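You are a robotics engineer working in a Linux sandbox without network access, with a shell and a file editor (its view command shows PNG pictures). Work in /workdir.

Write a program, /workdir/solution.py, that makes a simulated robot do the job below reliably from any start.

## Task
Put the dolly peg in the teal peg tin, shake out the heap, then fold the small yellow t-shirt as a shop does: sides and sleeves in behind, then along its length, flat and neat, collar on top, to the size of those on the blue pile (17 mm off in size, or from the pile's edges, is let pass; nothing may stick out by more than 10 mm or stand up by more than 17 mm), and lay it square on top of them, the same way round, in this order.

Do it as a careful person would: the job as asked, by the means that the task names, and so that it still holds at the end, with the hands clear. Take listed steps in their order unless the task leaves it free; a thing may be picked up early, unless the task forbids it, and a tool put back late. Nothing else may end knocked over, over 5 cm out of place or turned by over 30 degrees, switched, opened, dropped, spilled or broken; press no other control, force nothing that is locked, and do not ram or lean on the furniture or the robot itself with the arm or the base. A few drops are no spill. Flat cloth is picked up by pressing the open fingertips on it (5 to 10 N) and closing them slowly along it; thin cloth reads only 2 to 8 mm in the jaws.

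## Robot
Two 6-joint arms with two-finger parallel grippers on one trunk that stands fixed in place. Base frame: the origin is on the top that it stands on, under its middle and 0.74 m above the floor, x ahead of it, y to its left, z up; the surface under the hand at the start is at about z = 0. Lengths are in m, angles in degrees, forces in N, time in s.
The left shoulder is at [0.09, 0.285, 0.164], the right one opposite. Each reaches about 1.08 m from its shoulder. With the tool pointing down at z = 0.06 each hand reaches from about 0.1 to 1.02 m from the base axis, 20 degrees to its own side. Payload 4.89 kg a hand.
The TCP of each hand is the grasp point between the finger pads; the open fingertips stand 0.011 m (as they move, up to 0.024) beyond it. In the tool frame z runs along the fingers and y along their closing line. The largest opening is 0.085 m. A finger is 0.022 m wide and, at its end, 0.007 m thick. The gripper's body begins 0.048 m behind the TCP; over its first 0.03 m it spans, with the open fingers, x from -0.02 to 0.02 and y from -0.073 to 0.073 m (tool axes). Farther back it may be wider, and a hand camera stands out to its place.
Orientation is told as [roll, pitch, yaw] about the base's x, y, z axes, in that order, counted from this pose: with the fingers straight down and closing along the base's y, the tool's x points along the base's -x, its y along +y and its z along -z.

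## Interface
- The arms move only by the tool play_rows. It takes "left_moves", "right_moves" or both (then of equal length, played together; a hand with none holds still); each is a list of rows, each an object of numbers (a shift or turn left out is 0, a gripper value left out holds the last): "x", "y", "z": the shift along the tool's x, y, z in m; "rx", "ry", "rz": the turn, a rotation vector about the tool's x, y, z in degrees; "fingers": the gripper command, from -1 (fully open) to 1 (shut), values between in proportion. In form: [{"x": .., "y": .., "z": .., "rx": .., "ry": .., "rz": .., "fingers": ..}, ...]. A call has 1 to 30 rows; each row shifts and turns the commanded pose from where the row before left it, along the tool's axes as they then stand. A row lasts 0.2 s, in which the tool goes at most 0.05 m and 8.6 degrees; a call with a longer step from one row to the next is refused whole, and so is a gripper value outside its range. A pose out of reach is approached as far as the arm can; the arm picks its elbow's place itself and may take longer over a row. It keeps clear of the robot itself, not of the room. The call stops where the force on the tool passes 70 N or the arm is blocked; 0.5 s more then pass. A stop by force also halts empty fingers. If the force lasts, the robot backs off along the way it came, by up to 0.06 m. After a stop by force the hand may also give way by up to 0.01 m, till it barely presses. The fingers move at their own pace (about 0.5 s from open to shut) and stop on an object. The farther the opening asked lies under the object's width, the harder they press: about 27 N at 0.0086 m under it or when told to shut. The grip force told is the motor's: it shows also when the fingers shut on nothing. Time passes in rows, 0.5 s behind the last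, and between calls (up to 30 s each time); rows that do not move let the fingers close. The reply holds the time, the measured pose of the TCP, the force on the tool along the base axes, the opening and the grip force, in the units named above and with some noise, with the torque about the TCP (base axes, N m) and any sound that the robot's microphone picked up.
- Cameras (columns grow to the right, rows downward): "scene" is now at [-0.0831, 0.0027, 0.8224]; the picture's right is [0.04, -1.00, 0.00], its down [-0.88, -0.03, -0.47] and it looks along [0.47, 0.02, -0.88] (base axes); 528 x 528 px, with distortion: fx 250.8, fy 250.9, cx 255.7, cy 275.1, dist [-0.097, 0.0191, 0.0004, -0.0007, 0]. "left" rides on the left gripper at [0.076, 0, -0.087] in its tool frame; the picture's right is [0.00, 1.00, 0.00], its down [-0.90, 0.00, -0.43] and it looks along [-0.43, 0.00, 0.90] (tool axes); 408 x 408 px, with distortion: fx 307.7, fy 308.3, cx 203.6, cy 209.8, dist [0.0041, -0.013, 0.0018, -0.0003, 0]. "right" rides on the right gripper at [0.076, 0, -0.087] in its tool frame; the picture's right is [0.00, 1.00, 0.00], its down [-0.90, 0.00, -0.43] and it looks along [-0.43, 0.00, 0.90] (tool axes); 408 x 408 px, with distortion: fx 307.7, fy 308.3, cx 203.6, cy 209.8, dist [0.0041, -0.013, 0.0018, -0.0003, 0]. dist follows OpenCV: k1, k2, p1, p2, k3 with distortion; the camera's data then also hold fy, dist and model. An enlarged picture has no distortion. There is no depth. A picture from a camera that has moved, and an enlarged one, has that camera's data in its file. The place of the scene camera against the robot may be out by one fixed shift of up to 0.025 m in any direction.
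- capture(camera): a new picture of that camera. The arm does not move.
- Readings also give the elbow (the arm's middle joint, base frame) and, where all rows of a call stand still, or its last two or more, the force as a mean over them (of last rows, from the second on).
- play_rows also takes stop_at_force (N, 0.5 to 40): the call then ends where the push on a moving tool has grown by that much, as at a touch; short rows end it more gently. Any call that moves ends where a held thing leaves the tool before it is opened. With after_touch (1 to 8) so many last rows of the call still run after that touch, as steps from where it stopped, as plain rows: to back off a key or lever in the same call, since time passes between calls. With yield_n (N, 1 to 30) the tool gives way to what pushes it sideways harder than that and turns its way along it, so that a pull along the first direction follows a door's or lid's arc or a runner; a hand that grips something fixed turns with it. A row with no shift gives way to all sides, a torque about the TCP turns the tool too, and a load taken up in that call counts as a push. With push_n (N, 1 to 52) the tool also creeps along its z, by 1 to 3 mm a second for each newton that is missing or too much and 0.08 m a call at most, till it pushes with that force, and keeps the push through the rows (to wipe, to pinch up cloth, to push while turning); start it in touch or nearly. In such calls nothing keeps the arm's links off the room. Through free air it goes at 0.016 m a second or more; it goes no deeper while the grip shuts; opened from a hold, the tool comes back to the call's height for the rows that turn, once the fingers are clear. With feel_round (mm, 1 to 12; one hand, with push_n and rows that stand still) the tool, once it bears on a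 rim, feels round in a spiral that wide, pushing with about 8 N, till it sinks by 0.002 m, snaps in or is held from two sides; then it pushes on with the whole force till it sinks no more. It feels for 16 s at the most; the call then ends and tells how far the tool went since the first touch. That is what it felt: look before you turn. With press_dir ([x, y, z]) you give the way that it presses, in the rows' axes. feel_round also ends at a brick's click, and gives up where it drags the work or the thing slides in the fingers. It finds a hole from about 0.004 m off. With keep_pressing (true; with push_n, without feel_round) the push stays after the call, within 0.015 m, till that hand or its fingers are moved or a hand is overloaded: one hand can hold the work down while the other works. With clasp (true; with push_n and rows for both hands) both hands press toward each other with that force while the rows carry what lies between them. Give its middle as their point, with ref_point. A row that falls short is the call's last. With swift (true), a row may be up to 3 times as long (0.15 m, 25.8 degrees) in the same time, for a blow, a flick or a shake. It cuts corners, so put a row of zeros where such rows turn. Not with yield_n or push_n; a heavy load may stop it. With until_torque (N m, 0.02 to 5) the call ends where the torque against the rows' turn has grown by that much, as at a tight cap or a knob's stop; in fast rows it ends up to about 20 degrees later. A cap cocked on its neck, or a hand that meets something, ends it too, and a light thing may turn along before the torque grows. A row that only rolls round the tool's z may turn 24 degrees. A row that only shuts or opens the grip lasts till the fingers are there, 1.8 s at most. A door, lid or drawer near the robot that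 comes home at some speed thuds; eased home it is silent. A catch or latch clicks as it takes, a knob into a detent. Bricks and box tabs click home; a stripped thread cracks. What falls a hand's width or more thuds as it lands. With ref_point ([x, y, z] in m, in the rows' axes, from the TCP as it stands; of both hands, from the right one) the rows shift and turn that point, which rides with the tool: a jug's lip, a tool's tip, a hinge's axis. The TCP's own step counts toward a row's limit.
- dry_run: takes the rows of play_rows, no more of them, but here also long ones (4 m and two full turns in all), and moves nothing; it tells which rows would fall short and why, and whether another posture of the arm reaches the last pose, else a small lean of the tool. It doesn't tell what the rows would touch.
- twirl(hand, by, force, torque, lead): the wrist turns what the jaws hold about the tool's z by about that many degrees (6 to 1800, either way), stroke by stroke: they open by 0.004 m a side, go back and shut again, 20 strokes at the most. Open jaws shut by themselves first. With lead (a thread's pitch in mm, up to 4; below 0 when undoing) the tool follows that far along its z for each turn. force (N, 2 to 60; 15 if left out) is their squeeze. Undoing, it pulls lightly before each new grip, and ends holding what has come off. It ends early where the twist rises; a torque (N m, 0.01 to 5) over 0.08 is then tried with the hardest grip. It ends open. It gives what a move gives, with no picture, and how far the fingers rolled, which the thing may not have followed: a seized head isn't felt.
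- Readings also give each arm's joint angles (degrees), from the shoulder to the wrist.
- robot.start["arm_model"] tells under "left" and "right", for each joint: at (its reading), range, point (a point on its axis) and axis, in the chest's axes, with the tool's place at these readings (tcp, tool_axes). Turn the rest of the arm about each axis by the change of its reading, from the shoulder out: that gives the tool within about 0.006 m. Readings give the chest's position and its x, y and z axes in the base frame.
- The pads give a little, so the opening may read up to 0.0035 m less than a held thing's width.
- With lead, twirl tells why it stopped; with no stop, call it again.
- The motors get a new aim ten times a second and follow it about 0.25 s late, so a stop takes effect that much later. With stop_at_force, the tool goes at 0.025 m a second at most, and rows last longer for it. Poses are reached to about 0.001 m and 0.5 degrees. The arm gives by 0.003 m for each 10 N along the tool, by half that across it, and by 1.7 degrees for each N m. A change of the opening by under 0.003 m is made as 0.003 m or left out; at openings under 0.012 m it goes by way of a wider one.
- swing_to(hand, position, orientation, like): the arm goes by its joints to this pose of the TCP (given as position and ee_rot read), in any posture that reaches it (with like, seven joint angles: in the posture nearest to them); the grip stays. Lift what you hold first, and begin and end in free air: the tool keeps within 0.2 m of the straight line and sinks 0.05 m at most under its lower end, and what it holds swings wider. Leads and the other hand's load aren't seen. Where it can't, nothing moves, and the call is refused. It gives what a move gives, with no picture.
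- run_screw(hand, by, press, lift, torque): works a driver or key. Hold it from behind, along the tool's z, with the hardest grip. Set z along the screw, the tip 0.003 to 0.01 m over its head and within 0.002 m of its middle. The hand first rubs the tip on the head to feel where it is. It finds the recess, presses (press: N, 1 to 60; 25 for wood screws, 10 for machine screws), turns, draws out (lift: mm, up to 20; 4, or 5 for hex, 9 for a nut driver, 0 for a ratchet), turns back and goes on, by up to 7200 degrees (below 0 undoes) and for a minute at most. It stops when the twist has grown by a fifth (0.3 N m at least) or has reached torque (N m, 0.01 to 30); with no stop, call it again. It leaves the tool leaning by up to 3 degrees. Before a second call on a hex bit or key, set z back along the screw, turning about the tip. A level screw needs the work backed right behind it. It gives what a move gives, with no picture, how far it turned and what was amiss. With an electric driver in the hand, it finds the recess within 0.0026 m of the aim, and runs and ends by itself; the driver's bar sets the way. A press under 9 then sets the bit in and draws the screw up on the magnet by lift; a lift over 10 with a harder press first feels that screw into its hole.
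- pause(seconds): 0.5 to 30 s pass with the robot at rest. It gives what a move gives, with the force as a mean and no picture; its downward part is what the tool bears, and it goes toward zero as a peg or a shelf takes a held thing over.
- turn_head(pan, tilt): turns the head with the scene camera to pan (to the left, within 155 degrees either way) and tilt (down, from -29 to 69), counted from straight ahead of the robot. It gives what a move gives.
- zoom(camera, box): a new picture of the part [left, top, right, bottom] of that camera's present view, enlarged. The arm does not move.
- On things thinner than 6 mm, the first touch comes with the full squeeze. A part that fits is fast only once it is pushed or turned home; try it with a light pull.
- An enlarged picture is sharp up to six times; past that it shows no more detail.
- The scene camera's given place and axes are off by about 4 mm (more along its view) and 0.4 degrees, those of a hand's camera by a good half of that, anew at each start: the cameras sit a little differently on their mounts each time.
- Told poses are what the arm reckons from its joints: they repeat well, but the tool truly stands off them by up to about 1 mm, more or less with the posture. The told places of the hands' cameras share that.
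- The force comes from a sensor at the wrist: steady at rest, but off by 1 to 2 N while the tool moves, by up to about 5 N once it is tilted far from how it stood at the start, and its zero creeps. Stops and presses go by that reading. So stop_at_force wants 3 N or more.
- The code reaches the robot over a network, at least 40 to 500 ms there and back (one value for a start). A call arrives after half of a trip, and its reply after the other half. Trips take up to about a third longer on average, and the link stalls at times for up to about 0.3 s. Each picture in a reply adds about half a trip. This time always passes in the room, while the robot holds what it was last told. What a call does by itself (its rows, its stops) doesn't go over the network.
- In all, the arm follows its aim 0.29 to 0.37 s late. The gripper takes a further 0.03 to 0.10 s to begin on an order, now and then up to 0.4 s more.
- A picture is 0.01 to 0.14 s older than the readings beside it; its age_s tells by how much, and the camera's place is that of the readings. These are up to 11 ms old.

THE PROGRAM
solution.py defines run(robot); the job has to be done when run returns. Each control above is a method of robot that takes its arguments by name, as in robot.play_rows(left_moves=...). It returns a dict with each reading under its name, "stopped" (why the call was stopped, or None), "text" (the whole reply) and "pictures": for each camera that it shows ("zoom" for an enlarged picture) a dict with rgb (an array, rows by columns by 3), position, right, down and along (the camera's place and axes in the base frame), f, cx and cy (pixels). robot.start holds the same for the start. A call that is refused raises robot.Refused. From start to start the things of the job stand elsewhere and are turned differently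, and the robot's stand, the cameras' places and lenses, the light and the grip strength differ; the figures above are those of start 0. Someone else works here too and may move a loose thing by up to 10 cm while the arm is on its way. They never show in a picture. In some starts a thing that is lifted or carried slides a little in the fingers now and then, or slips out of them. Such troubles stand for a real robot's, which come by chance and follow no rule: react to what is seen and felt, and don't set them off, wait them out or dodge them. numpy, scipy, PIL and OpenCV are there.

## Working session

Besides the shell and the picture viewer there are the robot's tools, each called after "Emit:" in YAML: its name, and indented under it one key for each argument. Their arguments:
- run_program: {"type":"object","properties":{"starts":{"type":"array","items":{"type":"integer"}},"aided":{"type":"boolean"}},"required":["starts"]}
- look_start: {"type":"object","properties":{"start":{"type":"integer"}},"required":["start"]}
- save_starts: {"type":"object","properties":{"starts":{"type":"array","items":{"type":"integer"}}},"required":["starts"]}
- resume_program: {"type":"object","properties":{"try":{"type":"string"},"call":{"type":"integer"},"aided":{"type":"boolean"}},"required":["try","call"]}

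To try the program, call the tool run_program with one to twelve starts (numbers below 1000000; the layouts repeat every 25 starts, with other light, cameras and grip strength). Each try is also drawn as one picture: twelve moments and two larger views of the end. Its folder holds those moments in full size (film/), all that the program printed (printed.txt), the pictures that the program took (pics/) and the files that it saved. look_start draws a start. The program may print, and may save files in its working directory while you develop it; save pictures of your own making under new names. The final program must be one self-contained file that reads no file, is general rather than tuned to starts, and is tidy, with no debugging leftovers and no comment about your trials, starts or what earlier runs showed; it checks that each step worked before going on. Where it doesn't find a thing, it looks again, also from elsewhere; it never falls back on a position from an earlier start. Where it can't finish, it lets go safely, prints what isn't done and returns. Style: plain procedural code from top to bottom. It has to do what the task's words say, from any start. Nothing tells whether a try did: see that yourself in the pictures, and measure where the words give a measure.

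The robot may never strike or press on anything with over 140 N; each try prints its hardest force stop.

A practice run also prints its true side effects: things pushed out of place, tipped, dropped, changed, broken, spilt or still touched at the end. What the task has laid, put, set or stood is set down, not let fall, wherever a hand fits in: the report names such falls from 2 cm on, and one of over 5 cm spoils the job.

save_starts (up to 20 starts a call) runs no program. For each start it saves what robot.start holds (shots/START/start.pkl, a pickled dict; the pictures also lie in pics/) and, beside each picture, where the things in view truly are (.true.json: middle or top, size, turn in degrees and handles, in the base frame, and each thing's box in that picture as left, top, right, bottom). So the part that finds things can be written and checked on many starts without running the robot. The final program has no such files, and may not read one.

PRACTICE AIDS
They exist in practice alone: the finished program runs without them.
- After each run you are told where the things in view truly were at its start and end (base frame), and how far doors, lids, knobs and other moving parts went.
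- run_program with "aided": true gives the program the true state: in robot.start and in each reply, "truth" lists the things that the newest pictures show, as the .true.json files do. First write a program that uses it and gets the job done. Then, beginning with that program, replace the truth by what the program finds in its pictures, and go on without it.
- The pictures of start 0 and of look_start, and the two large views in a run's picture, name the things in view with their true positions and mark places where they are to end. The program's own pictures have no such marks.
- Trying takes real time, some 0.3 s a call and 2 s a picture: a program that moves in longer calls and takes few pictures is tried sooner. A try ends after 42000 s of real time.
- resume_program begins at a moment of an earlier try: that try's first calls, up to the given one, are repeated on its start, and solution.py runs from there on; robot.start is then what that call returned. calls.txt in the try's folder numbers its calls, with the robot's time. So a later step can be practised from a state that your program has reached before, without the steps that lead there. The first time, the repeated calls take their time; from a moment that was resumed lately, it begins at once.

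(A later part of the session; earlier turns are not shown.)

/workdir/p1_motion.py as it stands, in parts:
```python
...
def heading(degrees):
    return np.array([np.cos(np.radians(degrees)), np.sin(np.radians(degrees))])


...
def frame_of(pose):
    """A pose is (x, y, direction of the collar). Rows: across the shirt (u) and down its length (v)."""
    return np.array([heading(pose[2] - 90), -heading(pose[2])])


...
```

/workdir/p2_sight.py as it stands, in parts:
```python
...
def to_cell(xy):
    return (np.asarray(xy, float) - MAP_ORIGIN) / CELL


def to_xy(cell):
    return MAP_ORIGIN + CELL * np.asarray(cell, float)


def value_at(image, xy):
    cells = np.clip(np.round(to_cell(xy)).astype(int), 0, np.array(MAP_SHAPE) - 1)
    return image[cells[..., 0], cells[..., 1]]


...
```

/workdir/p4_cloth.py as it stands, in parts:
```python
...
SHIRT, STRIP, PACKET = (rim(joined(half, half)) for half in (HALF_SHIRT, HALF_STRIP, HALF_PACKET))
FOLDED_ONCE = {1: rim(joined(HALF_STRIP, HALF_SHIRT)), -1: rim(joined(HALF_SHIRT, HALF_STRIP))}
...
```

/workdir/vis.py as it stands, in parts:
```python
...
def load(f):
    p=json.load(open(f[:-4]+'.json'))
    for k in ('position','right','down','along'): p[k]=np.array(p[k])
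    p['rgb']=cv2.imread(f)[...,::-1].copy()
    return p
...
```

View /workdir/tmp/a.png

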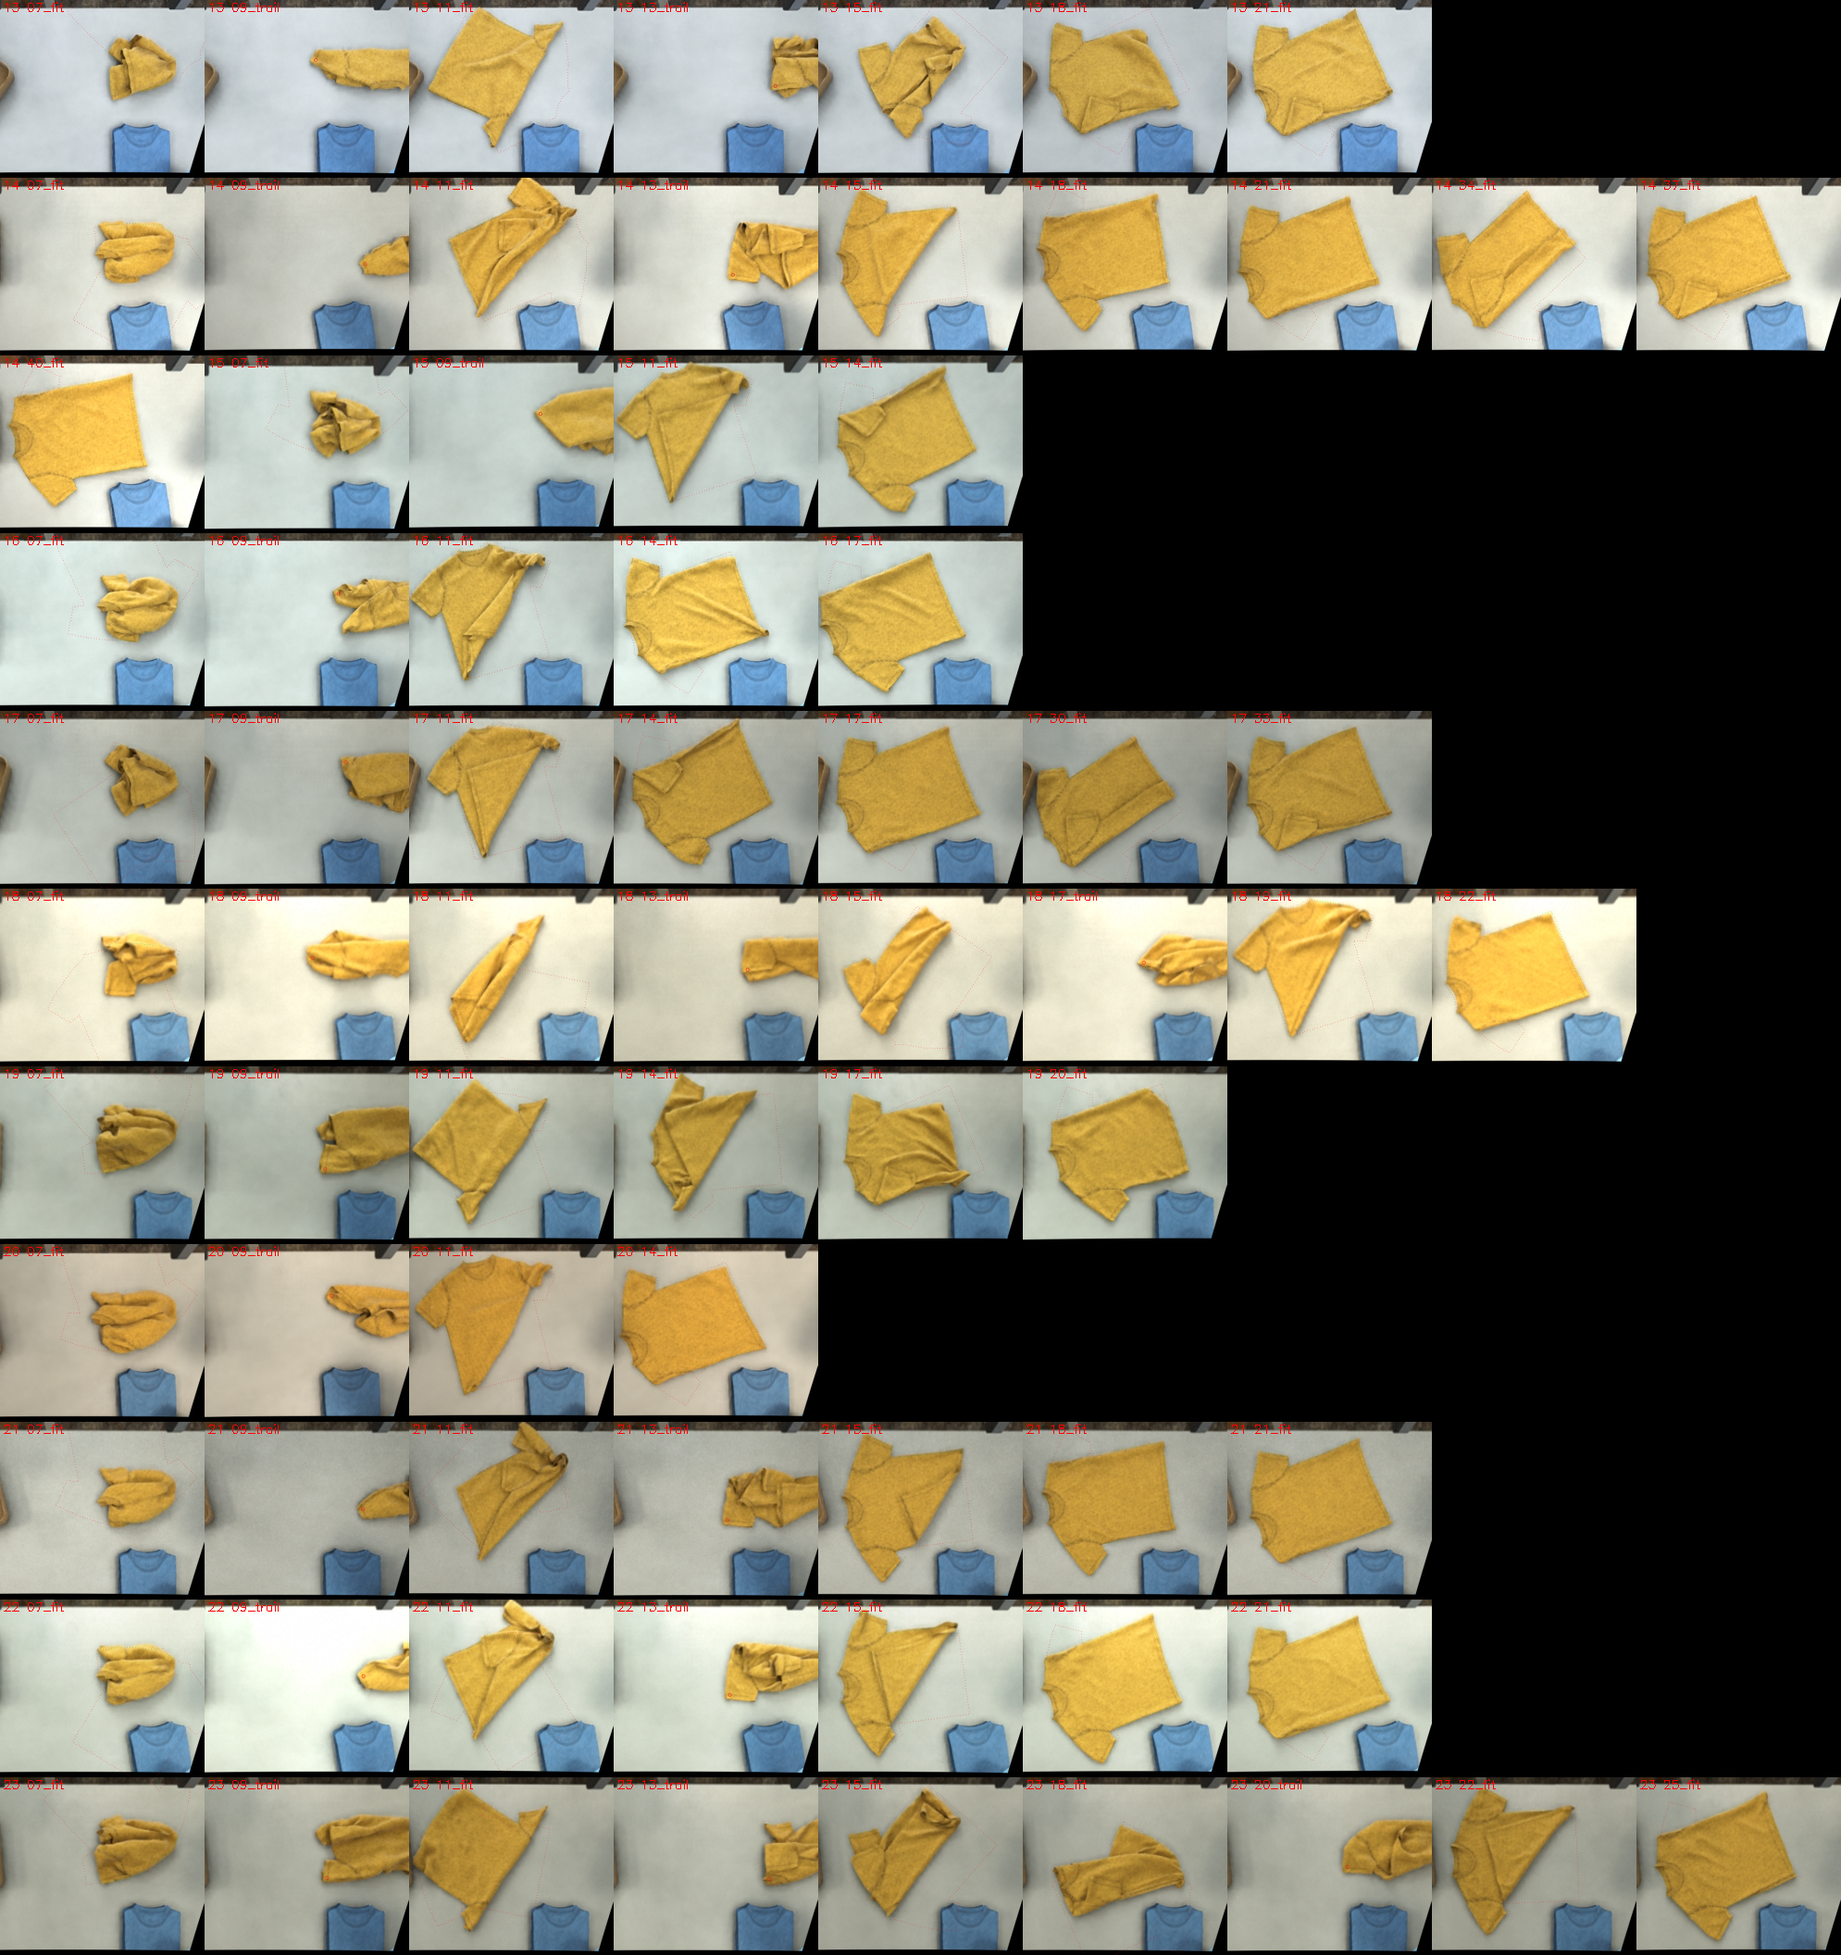

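```bash
cd /workdir && for k in 15 19 22; do echo $k; grep -v TRUTH runs/027_start$k/log.txt | grep -B2 -m2 "out of reach$" | cut -c1-480; done; grep -v "TRUTH\|dry" runs/027_start20/log.txt | grep -A14 "RELIEF end " | cut -c1-130; grep -h "blue" runs/027_start17/log.txt | cut -c1-330; grep -v "TRUTH\|dry" runs/027_start17/log.txt | grep -B5 -m1 "held thing" | cut -c1-200
```

```text
15
RELIEF end [0.015 0.025 0.041 0.044 0.068] known 0.85
  t=257.4 l [0.4195, 0.4797, 0.2723] [0, 0, 0] w=0.0851 F=[0.3, 0.0, 0.4] r [0.1422, -0.2962, 0.1325] [-14, 10, -1] w=0.0196 F=[-0.1, 0.6, 0.2]  right hand out of reach, approached as far as the arm can: row 6 (row 6: the arm would meet the robot's body; short by 0.013 m and 1.0 degrees)
FAILED a pose was out of reach
--
HEAP [ 0.261 -0.216]
  t=265.6 l [0.2606, -0.2158, 0.1383] [0, 0, 0] w=0.0403 F=[0.8, 0.8, 0.4] r [0.4208, -0.4804, 0.2721] [0, 0, 0] w=0.0851 F=[0.1, -0.4, 0.4]  left hand out of reach, approached as far as the arm can: row 10 (row 10: the arm would meet the other arm; short by 0.005 m and 0.0 degrees)
TROUBLE a pose was out of reach
19
RELIEF end [0.025 0.032 0.039 0.042 0.044] known 0.79
  t=339.0 l [0.4194, 0.4805, 0.2729] [0, 0, 0] w=0.0852 F=[-0.5, -0.5, 0.9] r [0.1497, -0.3084, 0.1385] [-14, 10, -2] w=0.0204 F=[0.2, 0.4, -1.0]  right hand out of reach, approached as far as the arm can: row 7 (row 7: the arm would meet the robot's body; short by 0.021 m and 1.0 degrees)
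FAILED a pose was out of reach
22
HEAP [ 0.262 -0.227]
  t=403.4 l [0.2621, -0.2271, 0.1566] [0, 0, 0] w=0.0403 F=[0.3, 0.0, 0.1] r [0.4205, -0.4799, 0.2724] [0, 0, 0] w=0.0848 F=[-0.8, -0.2, 0.6]  left hand out of reach, approached as far as the arm can: row 10 (row 10: the arm would meet the other arm; short by 0.023 m and 0.0 degrees)
FAILED a pose was out of reach
RELIEF end [0.018 0.027 0.039 0.044 0.07 ] known 0.89
  t=281.8 l [0.4196, 0.48, 0.2733] [0, 0, 0] w=0.0852 F=[-0.9, -0.6, -0.3] r [0.1406, -0.2624, 0.1087] [-16, 10, -2] w=0.0196 F=[-
  t=284.1 r [0.1407, -0.2615, 0.0784] [-16, 10, -1] w=0.0196 F=[-0.3, 0.0, 3.5] stopped in row 1 (right hand): the force on the to
  t=286.7 r [0.1399, -0.2615, 0.1076] [-15, 10, -1] w=0.0196 F=[-0.3, 0.5, 0.3] 
  t=287.8 r [0.1391, -0.191, 0.1087] [-15, 10, -1] w=0.0196 F=[-0.2, 0.3, -0.1] 
  t=290.3 r [0.1396, -0.1905, 0.0739] [-15, 10, -1] w=0.0196 F=[-1.0, 0.4, 3.4] stopped in row 1 (right hand): the force on the to
  t=292.9 r [0.1389, -0.1912, 0.1084] [-15, 10, -1] w=0.0196 F=[-0.3, 0.6, -0.3] 
  t=294.0 r [0.1386, -0.1204, 0.1088] [-16, 10, -1] w=0.0196 F=[-0.2, -0.2, 0.1] 
  t=296.4 r [0.1396, -0.1201, 0.0782] [-15, 10, -1] w=0.0196 F=[-0.7, 0.8, 2.7] stopped in row 1 (right hand): the force on the to
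  t=298.9 r [0.1387, -0.1226, 0.1085] [-15, 10, -1] w=0.0196 F=[0.1, 1.3, 0.1] 
  t=301.2 l [0.4205, 0.48, 0.2726] [0, 0, 0] w=0.0852 F=[-0.6, -0.9, 0.3] r [0.2762, -0.1954, 0.315] [0, 15, 0] w=0.0852 F=[0.1, 0
SEEN endpat score 0.68 misfit 0.033 off [0.001 0.018] -2.2
KEEP 45 endpat
PROFILE endpat [0.34, -0.195, 0.498] lo [ -81. -101. -102. -102.  -99.   nan   nan   nan   nan   nan] hi [97. 97. 95. 93. 90. nan 
  t=303.4 l [0.4205, 0.4798, 0.2727] [0, 0, 0] w=0.0852 F=[-0.2, -0.7, 0.7] r [0.2772, -0.2913, 0.3158] [0, 15, 0] w=0.0852 F=[0.2
== pile [ 0.3271 -0.191   2.7745] [{'name': 'folded blue t-shirt', 'centre': [0.211, -0.198, 0.031], 'size': [0.189, 0.229, 0.021], 'yaw': -86.0, 'tilt': 0, 'foot_top_z': [0.021, 0.042]}, {'name': 'folded blue t-shirt', 'centre': [0.223, -0.192, 0.01], 'size': [0.189, 0.229, 0.021], 'yaw': -89.0, 'tilt': 0, 'foot_top_z': [-0.002
== second
spots [[0.239, 0.119], [0.148, 0.426]] goals [[-0.057, 0.119], [0.004, 0.426]]
splay 0 heel 0
  t=215.4 l [0.5555, 0.2308, 0.035] [-6, 0, -55] w=0.0352 F=[4.8, 5.2, 13.5] r [0.6543, -0.0731, 0.0302] [6, 0, 125] w=0.0285 F=[1.2, 0.8, -0.2] 
  t=222.9 l [0.54, 0.2203, 0.0308] [-6, 0, -55] w=0.0352 F=[1.9, 1.7, 6.7] r [0.645, -0.0816, 0.0261] [6, 0, 125] w=0.0035 F=[1.7, 2.1, 6.3] 
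  t=224.0 l [0.5406, 0.2215, 0.0323] [-6, 0, -55] w=0.0352 F=[0.3, -0.6, -0.2] r [0.6441, -0.0818, 0.0309] [6, 0, 125] w=0.0035 F=[0.8, 0.9, 0.6] stopped in row 1 (left hand): the held thing left the 
```

```bash
cd /workdir && cat > tmp/pl2.py <<'E'
import sys,os,glob,pickle,json,re,ast; sys.path.insert(0,'/workdir'); os.chdir('/workdir')
import numpy as np, cv2, solution as S
from scipy import ndimage
def box(t,shrink=0):
    c=np.array(t['centre'][:2]); a=S.heading(t['yaw']); b=S.heading(t['yaw']+90); s=np.array(t['size'][:2])/2-shrink
    m=np.zeros(S.MAP_SHAPE,'u1'); cv2.fillPoly(m,[S.to_cell([c+i*s[0]*a+j*s[1]*b for i,j in ((1,1),(1,-1),(-1,-1),(-1,1))])[:,::-1].round().astype('i4')],1)
    return ndimage.binary_opening(m,np.hypot(*np.mgrid[-14:15,-14:15])<=14) if 'basket' in t['name'] else m>0
def sd(m): return (S.CELL*(ndimage.distance_transform_edt(~m)-ndimage.distance_transform_edt(m))).astype('f4')
if not os.path.exists('tmp/exact.pkl'):
    old=pickle.load(open('tmp/rooms.pkl','rb')); out={}
    X=S.to_xy(np.stack(np.mgrid[0:680,0:950],-1))
    for k in old:
        T=json.load(open(f'shots/{k}/pics/000_scene.true.json'))['things']
        blue=[t for t in T if 'blue' in t['name']]
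        if len(blue)<2:
            for f in glob.glob(f'runs/02*_start{k}/d*.pkl'):
                b=[t for t in pickle.load(open(f,'rb'))['truth'] or [] if 'blue' in t['name']]
                if len(b)>len(blue): blue=b
                if len(blue)==2: break
        things=np.any([box(t,0.004) for t in blue]+[box(t) for t in T if 'basket' in t['name']],0)|(np.hypot(X[...,0],X[...,1])<0.045)
        col=old[k][:,int(S.to_cell((0,0))[1])]; edge=S.to_xy((np.nonzero(col[400:]<0)[0][0]+400,0))[0]
        out[k]=(sd(things|(X[...,0]>edge)),sd(things),edge)
    pickle.dump(out,open('tmp/exact.pkl','wb'))
R=pickle.load(open('tmp/exact.pkl','rb'))
if __name__=='__main__':
  print([round(r[2],3) for r in R.values()])
  middles = np.stack(np.mgrid[0.36:0.62:0.005, -0.2:0.18:0.005], -1).reshape(-1, 2)
  for side in (1,-1):
    pts=S.FOLDED_ONCE[-side][0][::4]
    hp=np.array([(-.15,.026),(-.15,.066),(-.15,.39),(-.15,.435),(.265,.105),(.265,.135),(.175,.41),(.09,-.015),(-.09,-.015),(.09,.46),(-.09,.46)])*[side,1]
    best={k:(-1,) for k in R}
    for a in (95,105,115,125,135,145,155):
        out=[]
        for k in sorted(R):
            necks, frame = middles + S.LENGTH / 2 * S.heading(a), S.frame_of((0, 0, a))
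            clear = np.minimum(S.value_at(R[k][0], necks[:, None] + pts @ frame).min(1),S.value_at(R[k][1], necks[:, None] + hp @ frame).min(1))
            reach = np.linalg.norm(np.abs(necks[:, None] + S.STRIP[0][::6] @ frame) - [0.06, -0.42], axis=2).max(1)
            sc=np.minimum(clear,0.025)-0.2*np.maximum(reach-0.79,0); i=np.argmax(sc); out.append((clear[i],reach[i],*necks[i])); best[k]=max(best[k],(sc[i],clear[i],reach[i],a))
        o=np.array(out); print(side,a,'clear min %.3f q25 %.3f med %.3f'%(o[:,0].min(),*np.percentile(o[:,0],[25,50])),'reach med %.2f max %.2f'%(np.median(o[:,1]),o[:,1].max()),np.median(o[:,2:],0).round(2))
    print(side,' '.join('%d:%d/%.2f/%d'%(k,1000*b[1],b[2],b[3]) for k,b in sorted(best.items())))
E
python3 tmp/pl2.py
```

```text
[np.float64(0.73), np.float64(0.736), np.float64(0.73), np.float64(0.728), np.float64(0.734), np.float64(0.732), np.float64(0.73), np.float64(0.734), np.float64(0.73), np.float64(0.734), np.float64(0.73), np.float64(0.73), np.float64(0.736), np.float64(0.724), np.float64(0.73), np.float64(0.729), np.float64(0.732), np.float64(0.732), np.float64(0.732), np.float64(0.732), np.float64(0.736), np.float64(0.735), np.float64(0.735), np.float64(0.729)]
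1 95 clear min 0.007 q25 0.010 med 0.012 reach med 0.81 max 0.88 [0.47 0.23]
1 105 clear min 0.024 q25 0.025 med 0.026 reach med 0.80 max 0.83 [0.41 0.24]
1 115 clear min 0.024 q25 0.025 med 0.026 reach med 0.79 max 0.80 [0.34 0.2 ]
1 125 clear min 0.025 q25 0.026 med 0.026 reach med 0.76 max 0.79 [0.27 0.18]
1 135 clear min 0.023 q25 0.025 med 0.026 reach med 0.76 max 0.83 [0.24 0.15]
1 145 clear min 0.008 q25 0.024 med 0.025 reach med 0.78 max 0.84 [0.22 0.11]
1 155 clear min 0.004 q25 0.016 med 0.025 reach med 0.76 max 0.79 [0.17 0.08]
1 0:27/0.79/105 1:27/0.76/125 2:26/0.79/115 3:27/0.75/155 4:29/0.77/155 5:28/0.79/115 6:27/0.79/115 7:27/0.74/125 8:27/0.79/115 9:27/0.79/135 10:30/0.79/115 11:27/0.74/135 12:27/0.79/115 13:25/0.79/115 14:27/0.76/125 15:27/0.79/115 16:28/0.78/145 17:25/0.79/115 18:27/0.74/135 19:28/0.79/115 20:28/0.79/115 21:28/0.79/135 22:26/0.77/145 23:25/0.77/135
-1 95 clear min 0.025 q25 0.026 med 0.027 reach med 0.84 max 0.84 [0.51 0.23]
-1 105 clear min 0.024 q25 0.026 med 0.026 reach med 0.81 max 0.85 [0.44 0.23]
-1 115 clear min 0.008 q25 0.024 med 0.026 reach med 0.80 max 0.84 [0.38 0.22]
-1 125 clear min 0.007 q25 0.025 med 0.026 reach med 0.79 max 0.84 [0.34 0.2 ]
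-1 135 clear min 0.006 q25 0.015 med 0.025 reach med 0.75 max 0.81 [0.27 0.21]
-1 145 clear min 0.010 q25 0.025 med 0.027 reach med 0.72 max 0.79 [0.18 0.22]
-1 155 clear min 0.021 q25 0.025 med 0.027 reach med 0.75 max 0.78 [0.17 0.21]
-1 0:26/0.79/125 1:27/0.76/135 2:28/0.76/155 3:27/0.74/135 4:29/0.70/145 5:28/0.71/145 6:28/0.76/155 7:26/0.79/115 8:26/0.71/145 9:27/0.77/155 10:27/0.70/145 11:28/0.74/145 12:27/0.77/125 13:24/0.77/155 14:27/0.77/155 15:28/0.74/155 16:25/0.78/125 17:25/0.76/155 18:30/0.73/155 19:28/0.70/145 20:27/0.74/145 21:28/0.76/155 22:26/0.75/135 23:28/0.72/145
```

```bash
cd /workdir && ls && wc -l p*.py e.py dev.py ghost.py && cat p1_motion.py
```

```text
__pycache__
core.py
data14.py
dev.py
e.py
fit.py
ghost.py
lib.py
log.txt
look.py
mk.sh
mock.py
mont.py
old
p1_motion.py
p2_sight.py
p3_shirt.py
p4_cloth.py
p5_peg.py
pegrun.py
pics
runs
scan.py
shots
solution.py
start0
tl.py
tmp
tools_m.py
vis.py
vm.py
  191 p1_motion.py
  183 p2_sight.py
  114 p3_shirt.py
  375 p4_cloth.py
  165 p5_peg.py
   10 pegrun.py
  158 e.py
   50 dev.py
   50 ghost.py
 1296 total
import numpy as np
import cv2
from scipy import ndimage, spatial
from scipy.spatial.transform import Rotation

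HANDS = ('left', 'right')
SIDE = {'left': 1, 'right': -1}
OTHER = {'left': 'right', 'right': 'left'}
OPEN = 0.085
TIP = 0.023         # from the TCP to the ends of the nearly shut fingers
WRIST = 0.265       # from the fingertips to the wrist
NOW = {'reply': None, 'aim': {}, 'mount': {}}


class Trouble(Exception):
    """A step did not go as planned."""


# ---------------------------------------------------------------- plane geometry

def unit(v):
    return np.asarray(v, float) / max(np.linalg.norm(v), 1e-9)


def heading(degrees):
    return np.array([np.cos(np.radians(degrees)), np.sin(np.radians(degrees))])


def bearing(v):
    return float(np.degrees(np.arctan2(v[1], v[0])))


def wrapped(degrees):
    return (degrees + 180) % 360 - 180


def frame_of(pose):
    """A pose is (x, y, direction of the collar). Rows: across the shirt (u) and down its length (v)."""
    return np.array([heading(pose[2] - 90), -heading(pose[2])])


def on_table(pose, uv):
    return np.asarray(pose[:2]) + np.asarray(uv, float) @ frame_of(pose)


def on_shirt(pose, xy):
    return (np.asarray(xy, float) - pose[:2]) @ frame_of(pose).T


# ---------------------------------------------------------------- moving the hands

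def stance(xy, z, yaw, width, lean=(0.0, 0.0)):
    """Place of the fingertips, yaw, lean (degrees, toward where the fingers point) and opening."""
    return np.array([xy[0], xy[1], z, yaw, lean[0], lean[1], width], float)


def varied(s, xy=None, z=None, yaw=None, width=None, lean=None):
    return stance(s[:2] if xy is None else xy, s[2] if z is None else z, s[3] if yaw is None else yaw,
                  s[6] if width is None else width, s[4:6] if lean is None else lean)


def tool_axes(s):
    turn = Rotation.from_rotvec([s[5], -s[4], 0], degrees=True) * Rotation.from_euler('z', s[3], degrees=True)
    return turn.as_matrix() * [-1, 1, -1]


def heard(reply):
    if 'left_position' in reply:
        NOW['reply'] = reply
    return reply


def opening(hand):
    return NOW['reply'][hand + '_grip_width']


def stance_of(tip, axes, width):
    lean = np.degrees(np.arccos(np.clip(-axes[2, 2], -1, 1))) * unit(axes[:2, 2])
    yaw = bearing(-(Rotation.from_rotvec([-lean[1], lean[0], 0], degrees=True).as_matrix() @ axes)[:2, 0])
    return stance(tip, tip[2], yaw, width, lean)


def leaning(xy, z, yaw, pitch, roll, width):
    """Stance whose tool is pitched about its closing line and then rolled about the level line through the jaws."""
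    return stance_of(np.r_[xy, z], Rotation.from_euler('ZXY', [yaw, roll, pitch], degrees=True).as_matrix() * [-1, 1, -1], width)


def standing(hand):
    """The hand's stance now; the orientation last asked for is kept where the reading agrees with it."""
    axes = Rotation.from_euler('xyz', NOW['reply'][hand + '_ee_rot'], degrees=True).as_matrix() * [-1, 1, -1]
    s, aim = stance_of(NOW['reply'][hand + '_position'] + TIP * axes[:, 2], axes, opening(hand)), NOW['aim'].get(hand)
    if aim is not None:
        s[6] = aim[6]
        if not NOW['reply'].get('stopped') and abs(wrapped(aim[3] - s[3])) + np.linalg.norm(aim[4:6] - s[4:6]) < 2:
            s[3:6] = aim[3:6]
    return s


def arm_heading(hand, s):
    wrist = s[:2] - WRIST * tool_axes(s)[:2, 2] - [0.06, 0.42 * SIDE[hand]]
    return bearing(wrist) + SIDE[hand] * np.degrees(np.arcsin(min(0.127 / np.linalg.norm(wrist), 1)))


def wrist_roll(hand, s):
    return wrapped(s[3] - arm_heading(hand, s))


def easy_yaw(hand, xy, yaw):
    """That yaw or its opposite, whichever rolls the wrist less."""
    return yaw if abs(wrist_roll(hand, stance(xy, 0, yaw, 0))) <= 90 else yaw + 180


def fingers(width):
    return float(np.clip(1 - 2 * width / OPEN, -1, 1))


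def row_between(a, b):
    before, after = tool_axes(a), tool_axes(b)
    shift = before.T @ (b[:3] - a[:3] - TIP * (after[:, 2] - before[:, 2]))
    return np.r_[shift, Rotation.from_matrix(before.T @ after).as_rotvec(degrees=True)]


def as_row(numbers):
    return dict(zip(('x', 'y', 'z', 'rx', 'ry', 'rz'), np.round(numbers, 6).tolist()))


def rows_along(ways, step, turn):
    """Rows that take the hands through their stances in time with each other."""
    rows = {hand: [] for hand in ways}
    last = {hand: standing(hand) for hand in ways}
    for index in range(max(len(way) for way in ways.values())):
        legs, count = {}, 1
        for hand, way in ways.items():
            a, b = last[hand].copy(), way[min(index, len(way) - 1)].copy()
            a[3], b[3] = (arm_heading(hand, s) + wrist_roll(hand, s) for s in (a, b))
            parts = np.array([row_between(a + (b - a) * k / 4, a + (b - a) * (k + 1) / 4) for k in range(4)])
            size = max(np.linalg.norm(parts[:, :3], axis=1).max() / step, np.linalg.norm(parts[:, 3:], axis=1).max() / turn)
            count = max(count, int(np.ceil(4 * size)))
            legs[hand], last[hand] = (a, b), b
        for hand, (a, b) in legs.items():
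            for k in range(count):
                rows[hand].append(as_row(row_between(a + (b - a) * k / count, a + (b - a) * (k + 1) / count)))
            if abs(b[6] - a[6]) > 0.0005:
                rows[hand][-count]['fingers'] = fingers(b[6])
    return rows


def play(robot, rows, **options):
    reply = heard(robot.play_rows(**{hand + '_moves': r for hand, r in rows.items()}, **options))
    trace(reply, rows)
    return reply


def move(robot, ways, step=0.048, turn=8.2, **options):
    """Takes the hands along their ways and makes sure that they arrived."""
    rows = rows_along(ways, step, turn)
    total = len(next(iter(rows.values())))
    for first in range(0, total, 30):
        reply = play(robot, {hand: r[first:first + 30] for hand, r in rows.items()}, **options)
        if reply['stopped'] or 'out of reach' in reply['text']:
            for hand in ways:
                NOW['aim'].pop(hand, None)
            if 'stop_at_force' in options and 'as was asked' in (reply['stopped'] or ''):
                return
            raise Trouble(reply['stopped'] or 'a pose was out of reach')
    for hand, way in ways.items():
        NOW['aim'][hand] = way[-1].copy()
        if np.linalg.norm(standing(hand)[:3] - way[-1][:3]) > 0.02:
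            raise Trouble('the %s hand did not get where it was sent' % hand)


def in_reach(robot, ways):
    rows = rows_along(ways, 0.3, 60)
    text = robot.dry_run(**{hand + '_moves': r for hand, r in rows.items()})['text']
    say('   dry:', text[:170].replace('\n', ' '))
    return 'every row is in reach' in text


def over(hand, goal, clear=0.08):
    """A way through free air: up, across and down to the goal."""
    start = standing(hand)
    return [varied(start, z=max(start[2], clear)), varied(goal, z=max(goal[2], clear)), goal]


def parked(hand):
    return stance((0.42, 0.48 * SIDE[hand]), 0.25, 0, OPEN)


def travel(robot, goals, clear=0.08):
    """Brings hands to their goals; one that has no goal gets out of the way."""
    move(robot, {hand: over(hand, goals.get(hand, parked(hand)), clear) for hand in HANDS})
```

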